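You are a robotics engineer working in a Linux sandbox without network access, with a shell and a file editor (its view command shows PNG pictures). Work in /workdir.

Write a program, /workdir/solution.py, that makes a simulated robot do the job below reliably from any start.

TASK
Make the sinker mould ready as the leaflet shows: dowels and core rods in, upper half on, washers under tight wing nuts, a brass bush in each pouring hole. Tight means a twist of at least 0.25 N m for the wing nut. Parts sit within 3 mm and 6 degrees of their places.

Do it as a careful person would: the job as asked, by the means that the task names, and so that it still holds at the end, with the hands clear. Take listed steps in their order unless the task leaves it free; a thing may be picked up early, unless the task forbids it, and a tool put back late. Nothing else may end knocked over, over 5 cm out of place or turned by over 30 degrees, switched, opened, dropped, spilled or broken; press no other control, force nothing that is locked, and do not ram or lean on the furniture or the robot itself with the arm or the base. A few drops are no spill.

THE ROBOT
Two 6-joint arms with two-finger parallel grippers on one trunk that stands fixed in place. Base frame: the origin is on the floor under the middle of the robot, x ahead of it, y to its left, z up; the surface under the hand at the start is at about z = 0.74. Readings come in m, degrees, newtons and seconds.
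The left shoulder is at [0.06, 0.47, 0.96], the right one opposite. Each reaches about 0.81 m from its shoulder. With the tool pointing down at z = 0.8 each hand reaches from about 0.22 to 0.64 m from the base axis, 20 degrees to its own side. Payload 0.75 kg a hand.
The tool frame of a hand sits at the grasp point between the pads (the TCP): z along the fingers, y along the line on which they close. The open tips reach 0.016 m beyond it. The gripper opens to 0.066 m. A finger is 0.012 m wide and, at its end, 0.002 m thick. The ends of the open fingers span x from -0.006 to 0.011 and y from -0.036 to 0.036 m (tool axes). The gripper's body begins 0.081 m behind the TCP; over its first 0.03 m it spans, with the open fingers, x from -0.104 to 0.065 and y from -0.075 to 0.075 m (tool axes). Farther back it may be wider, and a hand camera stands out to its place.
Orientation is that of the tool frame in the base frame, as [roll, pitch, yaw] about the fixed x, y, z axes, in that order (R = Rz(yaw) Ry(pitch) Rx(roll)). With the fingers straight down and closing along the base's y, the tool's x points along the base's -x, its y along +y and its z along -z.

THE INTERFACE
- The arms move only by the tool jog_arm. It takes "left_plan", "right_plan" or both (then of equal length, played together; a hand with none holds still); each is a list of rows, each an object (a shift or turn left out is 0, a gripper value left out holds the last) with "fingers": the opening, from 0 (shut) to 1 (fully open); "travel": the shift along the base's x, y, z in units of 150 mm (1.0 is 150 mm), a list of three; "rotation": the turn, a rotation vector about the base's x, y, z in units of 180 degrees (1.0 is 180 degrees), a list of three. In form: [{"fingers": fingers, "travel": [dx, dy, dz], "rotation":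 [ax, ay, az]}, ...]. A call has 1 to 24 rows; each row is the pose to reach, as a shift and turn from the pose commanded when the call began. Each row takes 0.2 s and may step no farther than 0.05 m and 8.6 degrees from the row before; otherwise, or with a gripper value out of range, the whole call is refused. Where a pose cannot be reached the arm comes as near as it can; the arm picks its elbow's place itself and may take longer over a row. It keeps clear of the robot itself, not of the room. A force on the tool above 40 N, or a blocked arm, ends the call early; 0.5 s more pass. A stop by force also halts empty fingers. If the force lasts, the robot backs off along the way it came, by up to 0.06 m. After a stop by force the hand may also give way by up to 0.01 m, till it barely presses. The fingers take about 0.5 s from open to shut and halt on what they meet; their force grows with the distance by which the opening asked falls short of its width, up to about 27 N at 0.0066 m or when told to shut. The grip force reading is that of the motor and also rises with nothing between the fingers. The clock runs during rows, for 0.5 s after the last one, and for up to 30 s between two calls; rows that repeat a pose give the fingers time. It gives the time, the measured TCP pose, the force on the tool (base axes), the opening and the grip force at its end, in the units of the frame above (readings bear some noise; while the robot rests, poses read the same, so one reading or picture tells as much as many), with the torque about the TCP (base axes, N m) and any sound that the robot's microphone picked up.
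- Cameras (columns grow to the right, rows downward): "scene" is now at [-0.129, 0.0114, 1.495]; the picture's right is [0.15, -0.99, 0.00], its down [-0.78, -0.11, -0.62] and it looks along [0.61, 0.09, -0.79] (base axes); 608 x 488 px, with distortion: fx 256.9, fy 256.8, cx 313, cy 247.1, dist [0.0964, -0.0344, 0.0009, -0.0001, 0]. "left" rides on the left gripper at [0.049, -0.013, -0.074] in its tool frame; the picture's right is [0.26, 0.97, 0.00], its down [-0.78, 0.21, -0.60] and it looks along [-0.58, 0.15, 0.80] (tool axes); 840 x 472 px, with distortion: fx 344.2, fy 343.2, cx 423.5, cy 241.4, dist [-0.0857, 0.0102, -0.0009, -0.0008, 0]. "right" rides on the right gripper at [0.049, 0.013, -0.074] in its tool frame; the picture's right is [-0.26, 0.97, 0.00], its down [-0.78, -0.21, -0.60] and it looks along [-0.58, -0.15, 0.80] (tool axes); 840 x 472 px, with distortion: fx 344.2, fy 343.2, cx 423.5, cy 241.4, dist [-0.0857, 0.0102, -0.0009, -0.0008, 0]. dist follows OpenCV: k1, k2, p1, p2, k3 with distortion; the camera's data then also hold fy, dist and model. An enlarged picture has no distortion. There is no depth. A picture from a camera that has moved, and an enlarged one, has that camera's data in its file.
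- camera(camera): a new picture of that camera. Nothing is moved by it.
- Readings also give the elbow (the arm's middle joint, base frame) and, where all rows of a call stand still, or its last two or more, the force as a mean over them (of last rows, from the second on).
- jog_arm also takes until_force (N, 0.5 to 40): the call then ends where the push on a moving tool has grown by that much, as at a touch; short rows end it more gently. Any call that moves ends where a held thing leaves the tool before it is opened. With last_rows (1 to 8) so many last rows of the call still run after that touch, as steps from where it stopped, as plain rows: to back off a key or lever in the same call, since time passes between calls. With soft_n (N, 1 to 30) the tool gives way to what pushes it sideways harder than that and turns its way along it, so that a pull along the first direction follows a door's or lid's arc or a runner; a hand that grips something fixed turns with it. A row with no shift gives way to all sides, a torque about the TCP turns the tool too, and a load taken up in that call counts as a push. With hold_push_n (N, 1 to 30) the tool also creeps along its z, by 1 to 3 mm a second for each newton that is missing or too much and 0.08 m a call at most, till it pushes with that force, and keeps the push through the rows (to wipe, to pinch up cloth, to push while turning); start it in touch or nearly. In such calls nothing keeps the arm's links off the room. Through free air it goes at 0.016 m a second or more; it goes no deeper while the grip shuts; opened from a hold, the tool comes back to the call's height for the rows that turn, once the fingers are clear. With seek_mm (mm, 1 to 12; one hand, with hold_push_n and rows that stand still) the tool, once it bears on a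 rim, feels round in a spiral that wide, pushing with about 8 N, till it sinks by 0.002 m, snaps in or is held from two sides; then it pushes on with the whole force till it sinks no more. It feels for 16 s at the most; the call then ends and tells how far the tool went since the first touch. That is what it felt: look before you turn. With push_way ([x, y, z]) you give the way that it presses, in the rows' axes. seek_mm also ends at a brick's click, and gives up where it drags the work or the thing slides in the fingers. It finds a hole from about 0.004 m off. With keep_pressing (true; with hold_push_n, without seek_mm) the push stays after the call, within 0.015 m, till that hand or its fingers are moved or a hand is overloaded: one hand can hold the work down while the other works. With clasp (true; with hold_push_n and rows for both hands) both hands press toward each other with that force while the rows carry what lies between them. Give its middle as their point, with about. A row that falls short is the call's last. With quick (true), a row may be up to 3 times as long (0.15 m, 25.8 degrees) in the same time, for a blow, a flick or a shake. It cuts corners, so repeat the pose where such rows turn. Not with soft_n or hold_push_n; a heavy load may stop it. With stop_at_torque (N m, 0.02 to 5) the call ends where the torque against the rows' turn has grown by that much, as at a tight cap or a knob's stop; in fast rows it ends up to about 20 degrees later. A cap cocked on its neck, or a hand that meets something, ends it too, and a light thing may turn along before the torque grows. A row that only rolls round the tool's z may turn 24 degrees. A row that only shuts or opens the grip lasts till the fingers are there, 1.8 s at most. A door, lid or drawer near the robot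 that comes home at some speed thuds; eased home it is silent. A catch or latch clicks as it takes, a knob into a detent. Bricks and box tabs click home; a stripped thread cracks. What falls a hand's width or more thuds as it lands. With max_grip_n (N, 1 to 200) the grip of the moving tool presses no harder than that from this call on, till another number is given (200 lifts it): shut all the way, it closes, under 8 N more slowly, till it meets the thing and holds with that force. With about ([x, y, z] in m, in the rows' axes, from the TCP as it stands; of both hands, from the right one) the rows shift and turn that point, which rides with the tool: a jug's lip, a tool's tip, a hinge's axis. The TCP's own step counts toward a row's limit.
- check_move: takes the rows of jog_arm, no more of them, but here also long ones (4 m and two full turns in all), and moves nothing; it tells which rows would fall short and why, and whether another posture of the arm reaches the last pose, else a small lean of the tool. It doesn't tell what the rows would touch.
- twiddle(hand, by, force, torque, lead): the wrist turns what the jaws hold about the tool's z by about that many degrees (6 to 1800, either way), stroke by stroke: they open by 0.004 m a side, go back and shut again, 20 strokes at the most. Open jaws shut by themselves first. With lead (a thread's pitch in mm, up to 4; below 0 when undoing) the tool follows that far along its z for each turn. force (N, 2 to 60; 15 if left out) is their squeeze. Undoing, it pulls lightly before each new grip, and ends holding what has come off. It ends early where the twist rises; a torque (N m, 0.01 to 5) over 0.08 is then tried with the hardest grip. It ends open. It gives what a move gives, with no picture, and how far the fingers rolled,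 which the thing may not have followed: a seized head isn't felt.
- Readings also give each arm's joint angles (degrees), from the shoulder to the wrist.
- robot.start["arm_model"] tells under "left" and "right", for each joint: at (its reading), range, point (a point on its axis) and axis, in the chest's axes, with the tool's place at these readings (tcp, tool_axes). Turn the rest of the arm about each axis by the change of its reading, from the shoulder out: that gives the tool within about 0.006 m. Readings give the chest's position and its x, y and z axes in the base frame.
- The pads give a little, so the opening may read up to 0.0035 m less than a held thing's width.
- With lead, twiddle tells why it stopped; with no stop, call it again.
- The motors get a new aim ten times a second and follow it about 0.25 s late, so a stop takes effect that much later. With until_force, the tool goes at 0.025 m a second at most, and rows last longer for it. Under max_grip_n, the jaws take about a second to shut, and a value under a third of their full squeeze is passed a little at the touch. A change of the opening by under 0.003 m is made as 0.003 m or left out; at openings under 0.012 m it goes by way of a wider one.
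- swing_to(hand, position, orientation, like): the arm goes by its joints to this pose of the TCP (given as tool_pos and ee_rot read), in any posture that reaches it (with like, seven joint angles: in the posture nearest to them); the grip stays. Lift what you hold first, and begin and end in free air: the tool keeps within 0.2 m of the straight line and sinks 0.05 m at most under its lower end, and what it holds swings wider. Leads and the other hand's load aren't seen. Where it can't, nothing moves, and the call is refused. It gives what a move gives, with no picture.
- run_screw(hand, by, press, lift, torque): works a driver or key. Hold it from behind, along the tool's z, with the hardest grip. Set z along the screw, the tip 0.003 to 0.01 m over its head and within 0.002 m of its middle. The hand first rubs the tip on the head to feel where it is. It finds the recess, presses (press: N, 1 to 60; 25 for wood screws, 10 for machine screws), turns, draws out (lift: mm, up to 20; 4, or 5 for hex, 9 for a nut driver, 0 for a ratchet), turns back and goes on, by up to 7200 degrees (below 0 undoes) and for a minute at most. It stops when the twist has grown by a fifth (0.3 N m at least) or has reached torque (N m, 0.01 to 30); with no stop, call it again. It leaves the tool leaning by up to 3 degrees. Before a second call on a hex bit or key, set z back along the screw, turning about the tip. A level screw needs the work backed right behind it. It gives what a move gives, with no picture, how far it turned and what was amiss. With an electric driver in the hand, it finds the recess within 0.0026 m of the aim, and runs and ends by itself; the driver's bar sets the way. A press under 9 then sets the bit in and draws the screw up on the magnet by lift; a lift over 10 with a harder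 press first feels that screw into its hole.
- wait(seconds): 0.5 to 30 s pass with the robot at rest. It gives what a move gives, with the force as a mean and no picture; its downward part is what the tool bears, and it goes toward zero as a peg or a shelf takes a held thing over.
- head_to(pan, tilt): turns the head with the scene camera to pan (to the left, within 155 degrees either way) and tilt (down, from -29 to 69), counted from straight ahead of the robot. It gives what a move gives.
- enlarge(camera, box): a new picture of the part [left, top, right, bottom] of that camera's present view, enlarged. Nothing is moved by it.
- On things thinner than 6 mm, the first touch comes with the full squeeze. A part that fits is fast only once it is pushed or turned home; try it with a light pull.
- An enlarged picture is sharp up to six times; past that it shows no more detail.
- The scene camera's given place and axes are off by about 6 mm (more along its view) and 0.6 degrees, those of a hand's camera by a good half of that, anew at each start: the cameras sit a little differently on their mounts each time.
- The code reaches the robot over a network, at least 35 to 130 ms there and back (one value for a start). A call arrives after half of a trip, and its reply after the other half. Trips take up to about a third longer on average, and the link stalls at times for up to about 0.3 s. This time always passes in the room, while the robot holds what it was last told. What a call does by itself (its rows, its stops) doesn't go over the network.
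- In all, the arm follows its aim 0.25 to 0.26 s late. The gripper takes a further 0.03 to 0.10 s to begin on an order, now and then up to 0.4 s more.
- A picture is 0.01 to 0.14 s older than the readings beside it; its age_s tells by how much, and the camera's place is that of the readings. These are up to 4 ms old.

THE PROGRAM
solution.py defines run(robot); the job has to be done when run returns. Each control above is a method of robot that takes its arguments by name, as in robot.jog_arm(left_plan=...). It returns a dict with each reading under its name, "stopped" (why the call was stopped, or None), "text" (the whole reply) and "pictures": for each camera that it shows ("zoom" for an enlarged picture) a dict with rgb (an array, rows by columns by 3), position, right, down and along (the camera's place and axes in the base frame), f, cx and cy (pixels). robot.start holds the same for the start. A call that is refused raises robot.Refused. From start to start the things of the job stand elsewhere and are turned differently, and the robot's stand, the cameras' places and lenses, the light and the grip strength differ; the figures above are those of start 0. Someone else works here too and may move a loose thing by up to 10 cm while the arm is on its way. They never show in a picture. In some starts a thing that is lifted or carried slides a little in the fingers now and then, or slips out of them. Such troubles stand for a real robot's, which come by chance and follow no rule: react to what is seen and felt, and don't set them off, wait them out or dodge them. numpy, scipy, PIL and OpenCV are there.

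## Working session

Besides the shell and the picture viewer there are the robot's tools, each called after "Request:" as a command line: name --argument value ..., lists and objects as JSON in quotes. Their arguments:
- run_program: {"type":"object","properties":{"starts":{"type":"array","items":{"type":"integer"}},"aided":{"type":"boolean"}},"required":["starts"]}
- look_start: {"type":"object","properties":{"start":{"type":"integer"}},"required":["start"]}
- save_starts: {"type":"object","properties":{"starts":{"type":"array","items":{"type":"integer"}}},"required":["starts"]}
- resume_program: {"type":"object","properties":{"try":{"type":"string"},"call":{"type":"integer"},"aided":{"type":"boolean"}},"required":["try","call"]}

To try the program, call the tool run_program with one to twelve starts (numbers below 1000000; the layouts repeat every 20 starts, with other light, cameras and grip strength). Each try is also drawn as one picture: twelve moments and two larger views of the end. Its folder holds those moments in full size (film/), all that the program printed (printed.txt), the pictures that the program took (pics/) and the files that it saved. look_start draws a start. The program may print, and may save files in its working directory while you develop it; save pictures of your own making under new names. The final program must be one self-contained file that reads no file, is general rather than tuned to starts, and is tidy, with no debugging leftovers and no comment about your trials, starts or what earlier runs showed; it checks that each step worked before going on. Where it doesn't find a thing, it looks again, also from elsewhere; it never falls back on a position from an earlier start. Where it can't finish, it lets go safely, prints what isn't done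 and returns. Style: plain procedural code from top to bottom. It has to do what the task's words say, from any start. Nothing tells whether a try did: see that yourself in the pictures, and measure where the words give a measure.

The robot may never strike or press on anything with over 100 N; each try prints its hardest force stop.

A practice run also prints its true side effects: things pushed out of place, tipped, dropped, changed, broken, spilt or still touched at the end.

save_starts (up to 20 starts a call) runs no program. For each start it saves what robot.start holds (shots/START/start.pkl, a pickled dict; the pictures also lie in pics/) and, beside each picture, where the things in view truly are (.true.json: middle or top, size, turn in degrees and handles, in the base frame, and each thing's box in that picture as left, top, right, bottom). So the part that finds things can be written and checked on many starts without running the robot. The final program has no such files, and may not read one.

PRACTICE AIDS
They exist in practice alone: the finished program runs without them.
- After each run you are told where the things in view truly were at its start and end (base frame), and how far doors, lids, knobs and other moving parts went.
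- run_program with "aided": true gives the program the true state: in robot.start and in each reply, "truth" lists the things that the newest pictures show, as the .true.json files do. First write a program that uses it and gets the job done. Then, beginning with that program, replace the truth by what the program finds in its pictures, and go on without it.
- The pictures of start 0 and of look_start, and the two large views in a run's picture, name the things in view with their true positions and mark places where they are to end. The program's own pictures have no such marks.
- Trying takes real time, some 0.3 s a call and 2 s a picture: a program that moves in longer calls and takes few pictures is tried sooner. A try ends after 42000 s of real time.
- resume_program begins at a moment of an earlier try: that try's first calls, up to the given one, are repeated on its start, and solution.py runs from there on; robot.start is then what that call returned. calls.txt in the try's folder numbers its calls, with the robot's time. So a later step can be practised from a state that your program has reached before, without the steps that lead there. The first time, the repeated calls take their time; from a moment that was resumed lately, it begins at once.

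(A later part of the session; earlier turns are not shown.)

```bash
cd /workdir; cat src/p5_find.py
```

```text
# ---------------------------------------------------------------- finding things

# Hues as the logarithms of red and blue over green, counted from the bench's own green.
COLOURS = ("bench", "wood", "dim", "grey", "dark", "orange", "brass", "gaudy", "taken")
BENCH, WOOD, DIM, GREY, DARK, ORANGE, BRASS, GAUDY, TAKEN = range(len(COLOURS))
HUES = {"bench": [(0, 0)], "wood": [(0.38, -0.18), (0.43, -0.28)], "grey": [(0.13, 0.07), (0.22, 0.11)],
        "orange": [(0.6, -0.4), (0.72, -0.65)], "brass": [(0.3, -0.7), (0.47, -0.68), (0.6, -1), (0.7, -1.5)],
        "gaudy": [(1.2, 0), (-0.4, 0.7)]}
# How well each colour of a pixel speaks for a face of the given colour. Dim is shadow, or metal that mirrors the ground.
LIKENESS = {"wood": (-1, 1, 0, -0.3, -0.2, 0, 0, 0, 0),
            "grey": (-1, -0.6, 0.25, 1, 0.3, -1, -1, 0, -0.5),
            "dark": (-1, -1, 0.35, 0.1, 1, -1, -1, -1, -0.5),
            "orange": (-1, -0.7, -0.5, -1, -0.5, 1, -0.3, 0, -0.5),
            "brass": (-1, -0.8, -0.4, -1, -0.2, -0.2, 1, -1, -0.5),
            "red": (0, 0, 0, -3, 0, 0, 0, 8, 0)}
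# The ways a thing may lie, as its turn about x in degrees.
RESTS = {"rod": (90,), "bush": (0, 180, 90, 40), "dowel": (0, 90), "nut": (90, 0, 180)}
# The solids of a fitting on which a part may lie.
FLOORS = {"nut board": (0,), "rod board": (0,), "base": (0, 1, 2), "mould": (0, 1, -2)}


def colours_of(job, view):
    """The index in COLOURS of each pixel."""
    if view.colours is None:
        logs = np.log(view.smooth + 4)
        if view.camera not in job.green:
            few = logs[::8, ::8].reshape(-1, 3)
            few = few[few[:, 1] > 3.7]
            redness = few[:, 0] - few[:, 1]
            job.green[view.camera] = np.median(few[redness < np.percentile(redness, 8) + 0.06], 0)
        logs -= job.green[view.camera]
        red, blue = logs[..., 0] - logs[..., 1], logs[..., 2] - logs[..., 1]
        nearest, view.colours = np.full(red.shape, np.inf, np.float32), np.zeros(red.shape, np.uint8)
        for name, hues in HUES.items():
            for r, b in hues:
                distance = (red - r) ** 2 + (blue - b) ** 2
                view.colours[distance < nearest] = COLOURS.index(name)
                nearest = np.minimum(nearest, distance)
        stride = 4 if view.camera == "scene" else 8
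        few = cv2.medianBlur(view.smooth[::stride, ::stride, 1].astype(np.uint8), 17)
        shade = np.log((view.smooth[..., 1] + 4) / (cv2.resize(few, tuple(view.size)) + np.float32(4)))
        ground, level = view.colours <= WOOD, logs[..., 1]
        view.colours[ground & (shade < -0.28)] = DIM
        view.colours[ground & (shade < -0.7) & (level < -0.7) | (view.colours == GREY) & (level < -0.45)] = DARK
    return view.colours


def paint(canvas, pixels, value):
    cv2.fillConvexPoly(canvas, cv2.convexHull(np.round(pixels * 16).astype(np.int32)), value, shift=4)


def blank(view, canvas, form, T, value):
    """Paints over a form in a picture of the view's size."""
    for solid in form.solids:
        pixels, depth = project(view, apply(T, solid["corners"]))
        if depth.min() > 0.005:
            paint(canvas, pixels, value)


def faces_of(form):
    return list(dict.fromkeys(solid["colour"] for solid in form.solids if solid["colour"]))


def silhouette(view, form, T, stride):
    """A mask for each of the form's colours and one for a ring round it, and their corner in the thinned picture."""
    pixels = project(view, apply(T, form.corners))[0] / stride
    corner = np.floor(pixels.min(0)).astype(int) - 4
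    canvas = np.zeros(np.ceil(pixels.max(0) - corner + 5).astype(int)[::-1], np.uint8)
    faces = faces_of(form)
    for solid in form.solids:
        if solid["colour"]:
            paint(canvas, project(view, apply(T, solid["corners"]))[0] / stride - corner, faces.index(solid["colour"]) + 1)
    ring = cv2.dilate(canvas, np.ones((9, 9))) > cv2.dilate(canvas, np.ones((3, 3))) * 9
    return np.dstack([canvas == i + 1 for i in range(len(faces))] + [ring]).astype(np.float32), corner


def likeness_table(form):
    """For each colour of a pixel, what it counts in each mask of a silhouette."""
    rows = [LIKENESS[face] for face in faces_of(form)]
    return np.array(rows + [-1.0 * (np.array(rows[0]) == 1)], np.float32).T


def cut(image, corner, size, fill):
    return cv2.warpAffine(image, np.c_[np.eye(2), -corner], tuple(size), flags=cv2.INTER_NEAREST, borderValue=fill)


def colour_match(job, view, form, T, blockers):
    """How well the colours of what is in sight of a form are right, from -1 to 1."""
    if project(view, apply(T, form.corners))[1].min() < 0.02:
        return 0
    masks, corner = silhouette(view, form, T, 1)
    size = np.array(masks.shape[1::-1])
    window = Record(T=view.T, f=view.f, centre=view.centre - corner)
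    patch = cut(colours_of(job, view), corner, size, 255)
    for other, place, _ in blockers:
        if other in (FORMS["finger -"], FORMS["finger +"]):
            blank(window, patch, other, place, 255)
    seen = patch < 255
    return (masks[seen][:, :-1] * likeness_table(form)[patch[seen], :-1]).sum() / (masks[seen][:, :-1].sum() + 20)


def borne_out(job, view, kind, found, blockers):
    if found.support < 0.42:
        return False
    return kind not in PARTS or kind in LARGE or colour_match(job, view, FORMS[kind], found.T, blockers) > 0.2


def point_at(view, pixel, height):
    """The point of a pixel's ray at the given height."""
    ray = view.T[:3, :3] @ np.r_[(pixel - view.centre) / view.f, 1]
    return view.T[:3, 3] + ray * (height - view.T[2, 3]) / min(ray[2], -0.05)


def floor_under(job, point_over):
    """The height of the bench, a board or a step of the mould under a point, which may depend on that height."""
    floor = TABLE
    for thing in known(job, *FITTINGS):
        for index in FLOORS[thing.kind]:
            corners = FORMS[thing.kind].solids[index]["corners"]
            low, high = corners.min(0), corners.max(0)
            local = (point_over(TABLE + high[2]) - thing.T[:3, 3]) @ thing.T[:3, :2]
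            if (local > low[:2]).all() and (local < high[:2]).all():
                floor = max(floor, TABLE + high[2])
    return floor


def settle(job, nut):
    """A nut shows its distance badly; one that is seen about standing or lying on the ground is taken to do so."""
    up, slot = nut.T[:3, 2], np.eye(len(job.P))[nut.slot]
    stands = up[2] > 0.7
    rest = pose(nut.T[:3, 3], turn(np.cross(up, EZ if stands else unit(up * [1, 1, 0]))) @ nut.T[:3, :3])
    rest[2, 3] = floor_under(job, lambda _: nut.T[:3, 3]) + (10 if stands else 7.8) * MM
    d, tilting = gap(rest, nut.T), unit(np.cross(up, EZ))
    if abs(d[2]) < 4 * MM and np.linalg.norm(d[3:]) < 10 * DEG:
        H = np.diag([0, 0, 1 / (0.3 * MM) ** 2, 0, 0, 0])
        H[3:, 3:] = (np.diag([1, 1, 0]) if stands else np.outer(tilting, tilting)) / DEG ** 2
        learn(job, slot, job.P[nut.slot, nut.slot], H, H @ d)


def standing(job, view, kind, pixel, R):
    """The pose with the turn R and its origin on the ray of a pixel at which a thing stands on what is under it."""
    height = -(FORMS[kind].corners @ R[2]).min()
    floor = TABLE if kind in FITTINGS else floor_under(job, lambda level: point_at(view, pixel, level + height))
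    return pose(point_at(view, pixel, floor + height), R)


def guesses(job, view, colours, kind, pixel):
    """The poses near a pixel that explain the colours best, each unlike the others, with their scores."""
    form, table = FORMS[kind], likeness_table(FORMS[kind])
    radius = form.radius * view.f / project(view, point_at(view, pixel, TABLE + 0.02))[1]
    stride = max(1, round(radius / 28))
    at, found = np.round(pixel / stride).astype(int), []
    colours = np.ascontiguousarray(colours[::stride, ::stride])
    for rest in RESTS.get(kind, (0,)):
        count = 1 if kind in ROUND and rest % 180 == 0 else min(72, int(1600 * form.radius))
        for yaw in np.arange(count) * 2 * np.pi / count:
            R = (spin(2, yaw) @ spin(0, rest * DEG))[:3, :3]
            masks, corner = silhouette(view, form, standing(job, view, kind, pixel, R), stride)
            size = np.array(masks.shape[1::-1])
            scores = cv2.matchTemplate(table[cut(colours, at - size + 1, 2 * size - 1, TAKEN)], masks, cv2.TM_CCORR)
            _, score, _, shift = cv2.minMaxLoc(scores * masks[::-1, ::-1].max(-1))
            T = standing(job, view, kind, pixel + (at - size + 1 + shift - corner) * stride, R)
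            found.append((score, score / masks[..., :-1].sum(), T))
    kept = []
    found.sort(key=lambda guess: -guess[0])
    for score, share, T in found:
        if share > 0.15 and score > 0.6 * found[0][0]:
            if all(np.linalg.norm(gap(T, other)[3:]) > 0.6 for _, other in kept):
                kept.append((score, T))
    return [(score / kept[0][0], T) for score, T in kept[:5]]


def first_doubt(view, kind, T):
    """What is open about a guess: mostly how high along its ray it lies and how it leans."""
    if kind in FITTINGS:
        return doubt(np.array([6, 6, 0.01]), np.array([0.01, 0.01, 3]))
    ray = unit(T[:3, 3] - view.T[:3, 3])
    spread = doubt(*{"upper": (4, np.array([5, 5, 3])), "rod": (2, np.array([12, 12, 5]))}.get(kind, (1.5, 8)))
    spread[:3, :3] += np.outer(ray, ray) * (6 * MM) ** 2
    if kind == "rod":
        spread = lever(apply(T, [0, 0, -29 * MM]), T[:3, 3]) @ spread @ lever(apply(T, [0, 0, -29 * MM]), T[:3, 3]).T
    return spread


def fitted_guesses(job, view, colours, thing, pixel):
    """The fits of a thing near a pixel."""
    form, blockers, fits = FORMS[thing.kind], blockers_for(job, view, thing), []
    for share, T in guesses(job, view, colours, thing.kind, pixel):
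        spread = first_doubt(view, thing.kind, T)
        found = fit(view, form, T, spread, blockers)
        if found:
            found.match = colour_match(job, view, form, found.T, blockers)
            found.worth = found.support + 0.5 * share + 0.3 * found.match - 0.005 * found.d @ np.linalg.solve(spread, found.d)
            found.ground = ground_share(view, colours, form, found.T)
            found.kind, found.guess, found.spread = thing.kind, T, spread
            fits.append(found)
    return sorted(fits, key=lambda found: -found.worth)


def take_guess(job, view, thing, found):
    """Enters a fresh find in the filter, tied to the camera that saw it."""
    thing.T = found.guess
    sway = -relative_sway(job, view, thing)
    sway[:, thing.slot] = sway[[2, 3, 4] if thing.kind in FITTINGS else [2]] = 0
    believe(job, thing, found.guess, found.spread, sway=sway)
    sight(job, view, thing, found.d)
    carry_along(job)


def free_colours(job, view, besides=None):
    """The colours of a view with the fingers and the known things but the boards painted over.

    Orange and brass stay on the mould, which has neither.
    """
    colours = colours_of(job, view).copy()
    small, large = np.zeros((2, *colours.shape), np.uint8)
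    for thing in known(job) + (fingers_of(job, view.camera) if view.camera in HANDS else []):
        if thing is not besides and thing.kind not in BOARDS and (not thing.hand or thing.hand == view.camera):
            blank(view, large if thing.kind in LARGE else small, FORMS[thing.kind], place_of(job, thing), 1)
    large[(colours == ORANGE) | (colours == BRASS)] = 0
    colours[cv2.dilate(small | large, np.ones((3, 3))) > 0] = TAKEN
    return colours


def blobs(job, view, colours, kind, count):
    """The pixels where the colour of a kind stands out most from bench and boards, at about its size."""
    form = FORMS[kind]
    size = min(form.solids[0]["radius"], np.sort(np.ptp(form.solids[0]["corners"], axis=0))[1] * 0.8)
    size *= 0.6 * view.f / project(view, point_at(view, view.size / 2, TABLE))[1]
    stride = max(1, int(size / 3))

    def mean(image, width):
        small = cv2.blur(image.astype(np.float32), (stride, stride))[::stride, ::stride]
        return cv2.GaussianBlur(small, (0, 0), width * size / stride)

    key = np.maximum(likeness_table(form)[:, :2 if kind == job.base.kind else 1].max(1), 0)[colours]
    level = mean(key, 1) - mean(key, 2.5)
    ground = mean(colours <= DIM, 2.5) / (mean(colours != TAKEN, 2.5) - mean(key == 1, 2.5) * (kind in ("rod", "upper")) + 0.01)
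    peaks = np.argwhere((level == cv2.dilate(level, np.ones((7, 7)))) & (level > 0.06) & (ground > (0.65 if kind == "rod" else 0.45)))
    pixels = []
    for peak in peaks[np.argsort(-level[tuple(peaks.T)])]:
        pixel = peak[::-1] * float(stride)
        x, y, _ = point_at(view, pixel, TABLE + 0.01)
        if job.front - 0.005 < x < 0.74 and abs(y) < 0.68 and all(np.linalg.norm(pixel - other) > (3.5 if kind == "rod" else 2) * size for other in pixels):
            pixels.append(pixel)
    return pixels[:count]


def ground_share(view, colours, form, T):
    """The share of bench and board in the picture just round a form."""
    masks, corner = silhouette(view, form, T, 2)
    patch = cut(colours[::2, ::2], corner, masks.shape[1::-1], TAKEN)[masks[..., -1] > 0]
    return ((patch <= DIM).sum() + 10) / ((patch != TAKEN).sum() + 10)


def convincing(found):
    return found.support > 0.45 and found.match > 0.25 and found.ground > 0.5


def discover(job, view):
    """Finds in a view the things whose place is not known, large ones first."""
    for kinds in ((job.base.kind,), BOARDS, ("upper",), ("rod", "bush"), ("washer", "nut", "dowel")):
        wanted = {kind: missing(job, kind) for kind in kinds if missing(job, kind)}
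        if not wanted:
            continue
        aim_view(job, view)
        colours = free_colours(job, view)
        fits = [found for kind, things in wanted.items()
                for pixel in blobs(job, view, colours, kind, len(things) + (2 if kind in FITTINGS else 7))
                for found in fitted_guesses(job, view, colours, things[0], pixel)[:1]]
        for found in sorted(fits, key=lambda found: -found.support - 0.3 * found.match):
            taken = [thing.T[:3, 3] for thing in known(job, *kinds) if not thing.hand]
            taken += [point for kind, point in job.mistakes if kind == found.kind]
            alone = all(np.linalg.norm(found.T[:3, 3] - point) > (0.1 if found.kind in FITTINGS else 0.015) for point in taken)
            if wanted[found.kind] and alone and convincing(found):
                take_guess(job, view, wanted[found.kind].pop(), found)


def second_opinion(job, view, thing, found):
    """How well the scene camera's last view bears out a fit from another view."""
    ray, spread = unit(found.T[:3, 3] - view.T[:3, 3]), doubt(1, 3)
    spread[:3, :3] += np.outer(ray, ray) * (3 * MM) ** 2
    aim_view(job, job.scene)
    blockers = blockers_for(job, job.scene, thing)
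    other = fit(job.scene, FORMS[thing.kind], found.T, spread, blockers)
    return other.support + 0.5 * colour_match(job, job.scene, FORMS[thing.kind], other.T, blockers) if other else 0.6


def identify(job, view, thing):
    """Settles from a close view how a part lies at or near its believed place; tells whether it is there."""
    aim_view(job, view)
    colours, place = free_colours(job, view, thing), thing.T[:3, 3]
    pixels = [project(view, place)[0]] + blobs(job, view, colours, thing.kind, 2)
    fits = [found for pixel in pixels if np.linalg.norm(point_at(view, pixel, place[2]) - place) < 0.06
            for found in fitted_guesses(job, view, colours, thing, pixel) if convincing(found)]
    for found in fits:
        found.worth -= 3 * np.linalg.norm(found.T[:3, 3] - place)
        found.worth += 0.6 * second_opinion(job, view, thing, found) if thing.surveyed else 0
    if fits:
        take_guess(job, view, thing, max(fits, key=lambda found: found.worth))
    if fits and thing.surveyed:
        sight(job, job.scene, thing)
    return bool(fits)


def scene_picture(job, point):
    """The sharpest picture that the scene camera gives round a point."""
    middle = project(job.wide, np.array(point))[0]
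    return job.robot.enlarge(camera="scene", box=[*(middle - (51, 41)), *(middle + (51, 41))])["pictures"]["zoom"]


def glance(job, point):
    """The scene camera's view of a point with the hands where they are."""
    view = make_view(scene_picture(job, point), "scene")
    for hand in HANDS:
        view.screens.append((FORMS["gripper"], tool_of(job, hand), 0))
        view.screens += [(FORMS[finger.kind], place_of(job, finger), 2 * MM) for finger in fingers_of(job, hand)]
    return view


def scene_view(job):
    """Joins enlarged pictures of the scene camera into one sharp view of the whole bench."""
    plain = job.robot.camera(camera="scene")["pictures"]["scene"]
    wide = job.wide = Record(T=camera_pose(plain), f=plain["f"], centre=np.array([plain["cx"], plain["cy"]]))
    tiles = [scene_picture(job, (x, y, TABLE)) for x in (0.37, 0.6) for y in (0.52, 0.26, 0, -0.26, -0.52)]
    f = tiles[-1]["f"]
    frame = project(wide, np.array([(0.21, 0.7, TABLE), (0.21, -0.7, TABLE), (0.85, 0, TABLE)]))[0]
    frame = (frame - wide.centre) * f / wide.f
    centre = -frame.min(0)
    image = np.zeros((*np.ptp(frame, axis=0).astype(int)[::-1], 3), np.uint8)
    for tile in [plain] + tiles:
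        k = f / tile["f"]
        warp = np.c_[k * np.eye(2), centre - k * np.array([tile["cx"], tile["cy"]])]
        cv2.warpAffine(tile["rgb"], warp, image.shape[1::-1], image, cv2.INTER_LINEAR, cv2.BORDER_TRANSPARENT)
    return make_view(dict(plain, rgb=image, f=f, cx=centre[0], cy=centre[1]), "scene")
```

```bash
cd /workdir; cat src/p6_plan.py
```

```text
# ---------------------------------------------------------------- room and grips

CELL, MAP_CORNER, MAP_SIZE = 2 * MM, np.array([0.1, -0.8]), np.array([400, 826])
MAP_POINTS = np.stack(np.meshgrid(*[np.arange(n) * CELL for n in MAP_SIZE], indexing="ij"), -1) + MAP_CORNER
FULL_OPENING = 66 * MM
PLAYS = np.array([10, 7, 4.5]) * MM
LEEWAY = 3 * MM
TIP = np.array([3.1, 0, 16.7]) * MM
WORKING_REACH = 0.592
# The upper front edge of the robot's own plinth, as x and z.
PLINTH_CORNER = np.array([0.168, 0.822])
SET_DOWN_COST = 5


def cells_of(points):
    x, y = (np.clip(((points[..., i] - MAP_CORNER[i]) / CELL + 0.5).astype(int), 0, MAP_SIZE[i] - 1) for i in (0, 1))
    return x * MAP_SIZE[1] + y


def disc(radius):
    return cv2.getStructuringElement(cv2.MORPH_ELLIPSE, (2 * radius + 1, 2 * radius + 1))


def front_edge(job, view):
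    """How far ahead the bench begins."""
    aim_view(job, view)
    rows = MAP_POINTS[55:200, 160:640:8]
    green = sample(colours_of(job, view), project(view, np.dstack([rows, 0 * rows[..., 0] + TABLE]))[0].round()) == BENCH
    return rows[np.argmax(green.mean(1) > 0.4), 0, 0]


def chart_clutter(job, view):
    """Maps the height of whatever large stands on the bench and is no part of the job, taken to be as deep as high."""
    colours = colours_of(job, view)
    foreign = ((colours == WOOD) | (colours > DIM)).astype(np.uint8)
    for thing in known(job):
        blank(view, foreign, FORMS[thing.kind], place_of(job, thing), 0)
    foreign = cv2.morphologyEx(cv2.morphologyEx(foreign, cv2.MORPH_CLOSE, disc(1)), cv2.MORPH_OPEN, disc(12))
    points = MAP_POINTS[::2, ::2]
    covered, heights = points[..., 0] > job.front + 0.01, np.full(points.shape[:2], TABLE, np.float32)
    for level in np.arange(0, 0.7, 0.014):
        covered &= sample(foreign, project(view, np.dstack([points, 0 * heights + TABLE + level]))[0].round()) > 0
        heights += covered * 0.55 * 0.014
    heights = cv2.morphologyEx(heights, cv2.MORPH_CLOSE, np.ones((1, 21)))
    job.clutter = cv2.resize(heights, tuple(MAP_SIZE[::-1]), interpolation=cv2.INTER_NEAREST)
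    job.clutter[MAP_POINTS[..., 0] < job.front] = TABLE - 2 * MM


def relief(job, things):
    """The height of the clutter and of the given things over each cell."""
    heights = job.clutter.copy()
    for thing in things:
        for solid in FORMS[thing.kind].solids:
            corners = apply(thing.T, solid["corners"])[:, :2] - MAP_CORNER
            window = tuple(slice(max(0, int(a / CELL)), int(b / CELL) + 2) for a, b in zip(corners.min(0), corners.max(0)))
            normals = solid["normals"] @ thing.T[:3, :3].T
            room = solid["offsets"] + normals @ thing.T[:3, 3] - MAP_POINTS[window] @ normals[:, :2].T
            room += 0.6 * MM * np.linalg.norm(normals[:, :2], axis=1)
            up = normals[:, 2] > -1e-6
            top = (room[..., up] / np.maximum(normals[up, 2], 1e-6)).min(-1)
            bottom = (room[..., ~up] / normals[~up, 2]).max(-1)
            heights[window] = np.maximum(heights[window], np.where(top > bottom, top, 0))
    return heights


def room_of(job, *besides):
    """The relief of all that is not held, as it is and widened for finger tips, fingers and the gripper's body."""
    heights = relief(job, [thing for thing in known(job) if not thing.hand and thing not in besides])
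    return Record(plain=heights, **{name: cv2.dilate(heights, disc(radius)).ravel()
                                    for name, radius in (("tips", 1), ("fingers", 2), ("body", 5))})


def hand_points(opening):
    """Points on the finger tips, on the rest of the fingers and on the gripper's body, in the tool's axes."""
    def slices(levels, count):
        return np.array([(x, side * (opening / MM / 2 + y), z) for z in levels for side in (-1, 1)
                         for x in np.linspace(-1.75 - 0.38 * (16.7 - z), 8.1 + 0.26 * (16.7 - z), count)
                         for y in (0.1 * (16.7 - z), 1.7 + 0.41 * (16.7 - z))]) * MM

    body = [(x, y, z) for x, z in ((-17, -72), (19, -72), (-25, -100), (30, -100)) for y in range(-78, 79, 26)]
    body += [(x, y, z) for x, z in ((55, -71), (66, -82), (36, -85), (-104, -95), (-114, -120), (-84, -105), (-40, -87))
             for y in (-21, 0, 21)]
    body += [(x, y, -190) for x in (-40, 40) for y in (-40, 40)]
    return slices((16.7, 12, 7, 1), 3), slices((-6, -15, -25, -36, -48), 4), np.array(body) * MM


def headroom(heights, T, points):
    """How far the lowest of some points, carried by each of the poses T, stays over a relief."""
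    moved = points.astype(np.float32) @ T[:, :3, :3].astype(np.float32).transpose(0, 2, 1) + T[:, None, :3, 3].astype(np.float32)
    return (moved[..., 2] - heights[cells_of(moved)]).min(1)


def tip_room(heights, T, width, play):
    """How far the finger tips stay over a relief while they shut on a part from play beyond its width."""
    return headroom(heights, T, np.vstack([hand_points(width + play)[0], hand_points(width)[0]]))


def crowding(room, T, width):
    """What it costs to grip something of this width at the poses T; infinite where the hand has no room."""
    _, fingers, body = hand_points(width + PLAYS[0])
    space = headroom(room.body, T, body) / MM
    cost = np.where(space < 3, np.inf, np.maximum(12 - space, 0) / 4.5)
    free = np.flatnonzero(cost < np.inf)
    T = T[free]
    edge = np.vstack([hand_points(width + play)[0][:12] for play in (0, PLAYS[-1])])
    space = headroom(room.fingers, T, fingers) / MM
    cost[free] += np.where((space < -2) | (headroom(room.plain.ravel(), T, edge) < -LEEWAY), np.inf, np.maximum(3 - space, 0))
    for heights, play, weight in ((room.tips, PLAYS[-1], 4), (room.tips, PLAYS[0], 1.5), (room.body, PLAYS[0], 0.4)):
        cost[free] += weight * np.clip((MM - tip_room(heights, T, width, play)) / (6 * MM), 0, 1)
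    return cost


def plinth_room(T):
    """How much room the gripper has at the poses T before the robot takes it to meet its own plinth."""
    body = T[:, :3] @ np.array([(-0.006, 0, -0.073, 1), (-0.032, 0, -0.104, 1)]).T
    return np.linalg.norm(np.maximum(body[:, ::2] - PLINTH_CORNER[:, None], 0), axis=1).min(1) - 0.095


def strain(job, hand, T):
    """What the arm's posture costs with the tool at the poses T; infinite where it is out of reach."""
    q, reach = readings_for(job, hand, T)
    spare = np.minimum(q - JOINT_LOW, JOINT_HIGH - q)
    cost = (np.maximum(reach - 0.54, 0) / 0.035) ** 2 + (np.arccos(np.clip(-T[:, 2, 2], -1, 1)) / (32 * DEG)) ** 2
    cost += (T[:, 2, 1] / 0.2) ** 2 + (np.maximum(35 * DEG - spare[:, 4], 0) / (20 * DEG)) ** 2 + 0.1 * np.abs(q[:, 5])
    return np.where((plinth_room(T) > 0) & (reach < WORKING_REACH) & (spare > 6 * DEG).all(1), cost, np.inf)


def make_grip(T, width, bite, seats=False, roll=24):
    """A pinch of the origin of T, with the tips bite millimetres past it and the jaws up to roll degrees off level."""
    return Record(T=T @ DOWN @ pose(bite * MM * EZ - TIP), width=width * MM, seats=seats, roll=roll * DEG)


def grips_across(height, heading, width, bite, widest=180, seats=True):
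    """Grips at a height on a part's axis that lean from it by up to widest degrees."""
    return [make_grip(pose(height * MM * EZ) @ spin(2, heading * DEG) @ spin(1, lean * DEG), width, bite, seats)
            for lean in range(-widest, widest + (widest < 180), 5)]


def grips_along(height, width, bite, headings=(0,), roll=24):
    """Grips of a part by its ends."""
    return [make_grip(pose(height * MM * EZ) @ spin(2, heading * DEG) @ spin(0, side * DEG), width, bite, roll=roll)
            for heading in headings for side in (-90, 90)]


HUB_GRIP = make_grip(pose(np.array([-1.6, 0, -5.3]) * MM), 15.3, 1.5, seats=True)
GRIPS = {"dowel": (grips_across(9, 0, 9.7, 1.5) + grips_along(0, 30, 2.5)
                   + grips_across(-1, 0, 9.7, 1.5, seats=False)[::3] + grips_across(-9, 0, 9.7, 1.5, seats=False)[::3]),
         "rod": grips_across(-27, 0, 12.2, 2.5) + grips_across(-4, 0, 3.6, 2, seats=False)[::2],
         "bush": grips_across(4, 0, 21.6, 2.5) + grips_along(0, 22.2, 3),
         "washer": grips_across(0, 0, 21.8, 0.7, 35),
         "upper": grips_across(2.5, 0, 52, 1.5, 30) + grips_across(2.5, 180, 52, 1.5, 30),
         "nut": ([HUB_GRIP] + grips_across(-5.3, 0, 15.3, 1.5, 35, seats=False)
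                 + grips_along(-5.3, 9.4, 0.5, range(-30, 31, 15), roll=65))}
# The turns about its axis that leave a part as it was.
ALIKE = {kind: spin(2, np.arange(0, 360, step) * DEG)
         for kind, step in dict(dowel=10, bush=10, washer=10, rod=90, nut=180, upper=360).items()}
# A rod that lies rolled a little may be pinched askew.
ASKEW = dict(ALIKE, rod=(ALIKE["rod"][:, None] @ spin(2, np.array([0, -10, 10, -20, 20]) * DEG)).reshape(-1, 4, 4))


def grip_costs(job, room, places, turns, grips):
    """For each place of a part, each hand and each grip: the cost at the best of some turns, and that turn."""
    parts = np.reshape(places, (-1, 1, 4, 4)) @ turns
    costs = np.full((len(places), 2, len(grips), len(turns)), np.inf)
    for g, grip in enumerate(grips):
        upward = parts[:, :, 2, :3] @ grip.T[:3, :3]
        place, turned = np.nonzero((upward[..., 2] < -np.cos(max(grip.roll, 58 * DEG)))
                                   & (np.abs(upward[..., 1]) < np.sin(grip.roll)))
        T = parts[place, turned] @ grip.T
        cost = np.array([strain(job, hand, T) for hand in HANDS])
        some = np.flatnonzero(cost.min(0) < np.inf)
        if len(some):
            cost[:, some] += crowding(room, T[some], grip.width)
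        costs[place, :, g, turned] = cost.T
    return costs.min(-1), costs.argmin(-1)


def parking_places(job, room, kind, barred, tilts):
    """Poses with one of some tilts in which a part can be set down on flat free ground, clear of the barred cells."""
    form, places, dice = FORMS[kind], [], job.dice
    high = cv2.dilate(room.plain + barred, disc(5)).ravel()
    low = cv2.erode(room.plain, disc(2)).ravel()
    spots = MAP_POINTS[::5, ::5].reshape(-1, 2)
    far = np.array([np.linalg.norm(spots - SHOULDER[hand][:2], axis=1) for hand in HANDS])
    spots = spots[np.argsort(far.max(0) + dice.uniform(0, 0.25, len(spots)) + (far.min(0) > 0.6) + (spots[:, 0] < job.front + 0.04))]
    for tilt in tilts:
        yaws = [0] if kind in ROUND and tilt[2, 2] == 1 else np.arange(0, 360, 30)
        for yaw in yaws:
            T = spin(2, yaw * DEG) @ tilt
            steps = [np.linspace(a, b, int((b - a) / (6 * MM)) + 2) for a, b in zip(form.corners.min(0), form.corners.max(0))]
            foot = np.unique(apply(T, np.stack(np.meshgrid(*steps), -1).reshape(-1, 3))[:, :2].round(4), axis=0)
            cells = cells_of(spots[:1500, None] + foot)
            floor = low[cells].min(1)
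            flat = np.flatnonzero((high[cells].max(1) < floor + MM) & (np.abs(floor - TABLE - 6 * MM) < 7 * MM))
            flat = np.r_[flat[:12], dice.permutation(flat[12:])[:12]] if len(yaws) > 1 else flat[:400:3]
            places += [pose([*spots[i], floor[i] - apply(T, form.corners)[:, 2].min()]) @ T for i in flat]
    return places


def tipping_places(job):
    """Poses on the mould from which a nut falls upright, and those it falls into.

    A nut on its side can only be held by its end faces, and the hand has to roll far to raise it: that takes a high place.
    """
    upright = [job.base.T @ pose(np.array([x, BLOCK_Y, UPPER_TOP + 10]) * MM) @ spin(2, yaw * DEG)
               for x in (-51, -17, 17, 51) for yaw in range(0, 360, 15)]
    edge = pose(np.array([0, -7.75, -10]) * MM)
    ways = (edge @ spin(0, 30 * DEG) @ inverse(edge), np.eye(4))
    return ([T @ way @ spin(2, turned * DEG) for T in upright for turned in range(-30, 31, 15)] for way in ways)


def plan_route(job, kind, seats, barred=0, tilts=None):
    """The places on the way of a part, what is left to do from each, and what each grip costs from then on.

    Without seats, the way ends at any parking place.
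    """
    room = room_of(job)
    tilts = tilts or [spin(0, rest * DEG) for rest in dict(rod=(90,), upper=(0,), washer=(0,)).get(kind, (0, 90))]
    places = seats + parking_places(job, room, kind, barred, tilts)
    put = grip_costs(job, room, places, ALIKE[kind], GRIPS[kind])[0]
    put[:len(seats), :, [not grip.seats for grip in GRIPS[kind]]] = np.inf
    rests, take = places, put
    if kind == "nut" and seats:
        tipped, fallen = tipping_places(job)
        put = np.vstack([put, grip_costs(job, room, tipped, ALIKE[kind], GRIPS[kind])[0]])
        take = np.vstack([take, grip_costs(job, room, fallen, ALIKE[kind], GRIPS[kind])[0]])
        places, rests = places + tipped, rests + fallen
    left = np.where(np.arange(len(places)) < (len(seats) or len(places)), 0, np.inf)
    for _ in range(5):
        onward = (put + left[:, None, None]).min(0, initial=np.inf)
        left = np.minimum(left, (take + onward).min((1, 2)) + SET_DOWN_COST)
    return Record(places=places, rests=rests, seats=len(seats), left=left, onward=onward)


def best_move(job, thing, route):
    """The hand and grip with which a part is best picked up for a route; the more often it was tried, the more by chance."""
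    costs, turns = grip_costs(job, room_of(job, thing), [thing.T], ASKEW[thing.kind], GRIPS[thing.kind])
    total = costs[0] + route.onward + max(thing.tries - 2, 0) * job.dice.uniform(0, 1, route.onward.shape)
    at = np.unravel_index(total.argmin(), total.shape)
    return Record(thing=thing, cost=total[at], effort=costs[0][at], hand=HANDS[at[0]], grip=GRIPS[thing.kind][at[1]],
                  turn=ASKEW[thing.kind][turns[0][at]])


def best_place(job, hand, route):
    """Where on its route a part is best put, as it now sits in the hand: the place's index and the part's turn."""
    thing, grip, side = job.arms[hand].held, job.arms[hand].grip, HANDS.index(hand)
    held = Record(T=inverse(thing.T), width=grip.width, roll=grip.roll)
    costs, turns = grip_costs(job, room_of(job), route.places, ALIKE[thing.kind], [held])
    total = costs[:, side, 0] + route.left
    total[:route.seats] += 0 if grip.seats else np.inf
    if total.min(initial=np.inf) == np.inf:
        raise Trouble(f"no way to put the {thing.kind} down")
    return total.argmin(), ALIKE[thing.kind][turns[total.argmin(), side, 0]]


# ---------------------------------------------------------------- bringing the mould within reach

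DRAG_X = 103 * MM
TRAIL = 0.27


def on_base(states, x, y):
    """Where a point of the base (metres) lies for states given as x, y and yaw."""
    c, s = np.cos(states[..., 2]), np.sin(states[..., 2])
    return np.stack([states[..., 0] + c * x - s * y, states[..., 1] + s * x + c * y], -1)


def awkwardness(job, states):
    """How hard the mould is to work on: above all, a hand has to stand upright over each stud."""
    def far(hand, x):
        return np.linalg.norm(on_base(states, x * MM, BLOCK_Y * MM) - SHOULDER[hand][:2], axis=-1)

    cost = sum((np.maximum(np.minimum(far("left", x), far("right", x)) - 0.55, 0) / 0.012) ** 2 for x in STUD_X)
    cost += (np.maximum(job.front - plate_outline(states)[..., 0].min(-1), 0) / 0.015) ** 2
    cost += sum((np.maximum(far("left", x) - 0.57, 0) / 0.06) ** 2 for x in CAVITY_X[::2])
    return cost + sum((np.maximum(far("right", x) - 0.57, 0) / 0.08) ** 2 for x in (DOWEL_X[0], 0, 0, DOWEL_X[1]))


def drag_grips(end):
    """Tool poses in the base's axes with the fingers on the sides of its block, at one of its ends."""
    return np.array([pose([end * DRAG_X, BLOCK_Y * MM, (17 + abs(roll) / 6) * MM]) @ spin(0, roll * DEG)
                     @ spin(1, lean * DEG) @ spin(2, flip) @ DOWN @ pose(-TIP)
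                     for roll in (0, -11, 11) for lean in range(-40, 41, 10) for flip in (0, np.pi)])


def plate_outline(states):
    x, y = np.linspace(-0.13, 0.13, 14), np.linspace(-0.055, 0.055, 7)
    return on_base(states[..., None, :], np.r_[x, x, 0 * y - 0.13, 0 * y + 0.13], np.r_[0 * x - 0.055, 0 * x + 0.055, y, y])


def free_distance(heights):
    return cv2.distanceTransform((heights < TABLE + MM).astype(np.uint8), cv2.DIST_L2, 3).ravel() * CELL


def pulled(state, end, shifts):
    """The states that the base passes through when one end is led along each of some shifts, in centimetre steps."""
    held, yaw, trace = on_base(state, end * DRAG_X, BLOCK_Y * MM), np.full(len(shifts), state[2]), []
    for step in range(1, 17):
        yaw = yaw + end * (np.cos(yaw) * shifts[:, 1] - np.sin(yaw) * shifts[:, 0]) / TRAIL
        trace.append(np.c_[on_base(np.c_[held + step * shifts, yaw], -end * DRAG_X, -BLOCK_Y * MM), yaw])
    return np.array(trace)


def plan_drags(job):
    """The strokes that bring the base, drawn like a trailer by one end or the other, to a better place."""
    fixed = free_distance(relief(job, known(job, *BOARDS)))
    movable, room = free_distance(relief(job, loose(job))), room_of(job)
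    start = np.r_[job.base.T[:2, 3], yaw_of(job.base.T)]
    least = min(7 * MM, fixed[cells_of(plate_outline(start))].min())
    shifts = 0.01 * np.c_[np.cos(np.arange(24) * np.pi / 12), np.sin(np.arange(24) * np.pi / 12)]
    grips = {end: drag_grips(end) for end in (-1, 1)}
    beam, best = [(0, start, [])], (awkwardness(job, start), [])
    for depth in range(6):
        ahead = []
        for (spent, state, strokes), end, hand in product(beam, grips, HANDS):
            tools = pose([*state[:2], TABLE]) @ spin(2, state[2]) @ grips[end]
            effort = strain(job, hand, tools) + 60 * np.abs(tools[:, 2, 1])
            effort += 0 if depth else crowding(room, tools, FULL_OPENING - PLAYS[-1])
            if effort.min() == np.inf:
                continue
            grip, trace = grips[end][effort.argmin()], pulled(state, end, shifts)
            rim, wrist = plate_outline(trace), on_base(trace, *apply(grip, -WRIST_TO_TCP * EZ)[:2])
            barred = (fixed[cells_of(rim)].min(-1) < least) | (rim[..., 0].min(-1) < job.front - 0.045)
            barred |= np.linalg.norm(wrist - SHOULDER[hand][:2], axis=-1) > WORKING_REACH
            cost = np.cumsum(np.where(barred, np.inf, 0.02) + 0.4 * (movable[cells_of(rim)].min(-1) < least), 0)
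            cost += spent + 0.8 + 0.15 * effort.min()
            ahead += [(cost[step, i], trace[step, i], strokes, hand, end, grip, trace[:step + 1, i])
                      for step, i in np.argwhere(cost < np.inf) if step]
        if not ahead:
            break
        states = np.array([way[1] for way in ahead])
        worth = np.array([way[0] for way in ahead]) + awkwardness(job, states)
        order = np.argsort(worth)
        order = order[np.sort(np.unique(np.round(states[order] / [0.02, 0.02, 0.12]), axis=0, return_index=True)[1])]
        beam = [(spent, state, strokes + [Record(hand=hand, end=end, grip=grip, states=trace)])
                for spent, state, strokes, hand, end, grip, trace in (ahead[i] for i in order[:60])]
        best = min(best, (worth[order[0]], beam[0][2]), key=lambda way: way[0])
    return best[1]


def swept_cells(strokes):
    """A map of where the base passes."""
    cells = np.zeros(MAP_SIZE, np.uint8)
    for stroke in strokes:
        for rim in plate_outline(stroke.states):
            paint(cells, (rim - MAP_CORNER)[:, ::-1] / CELL, 1)
    return cells
```

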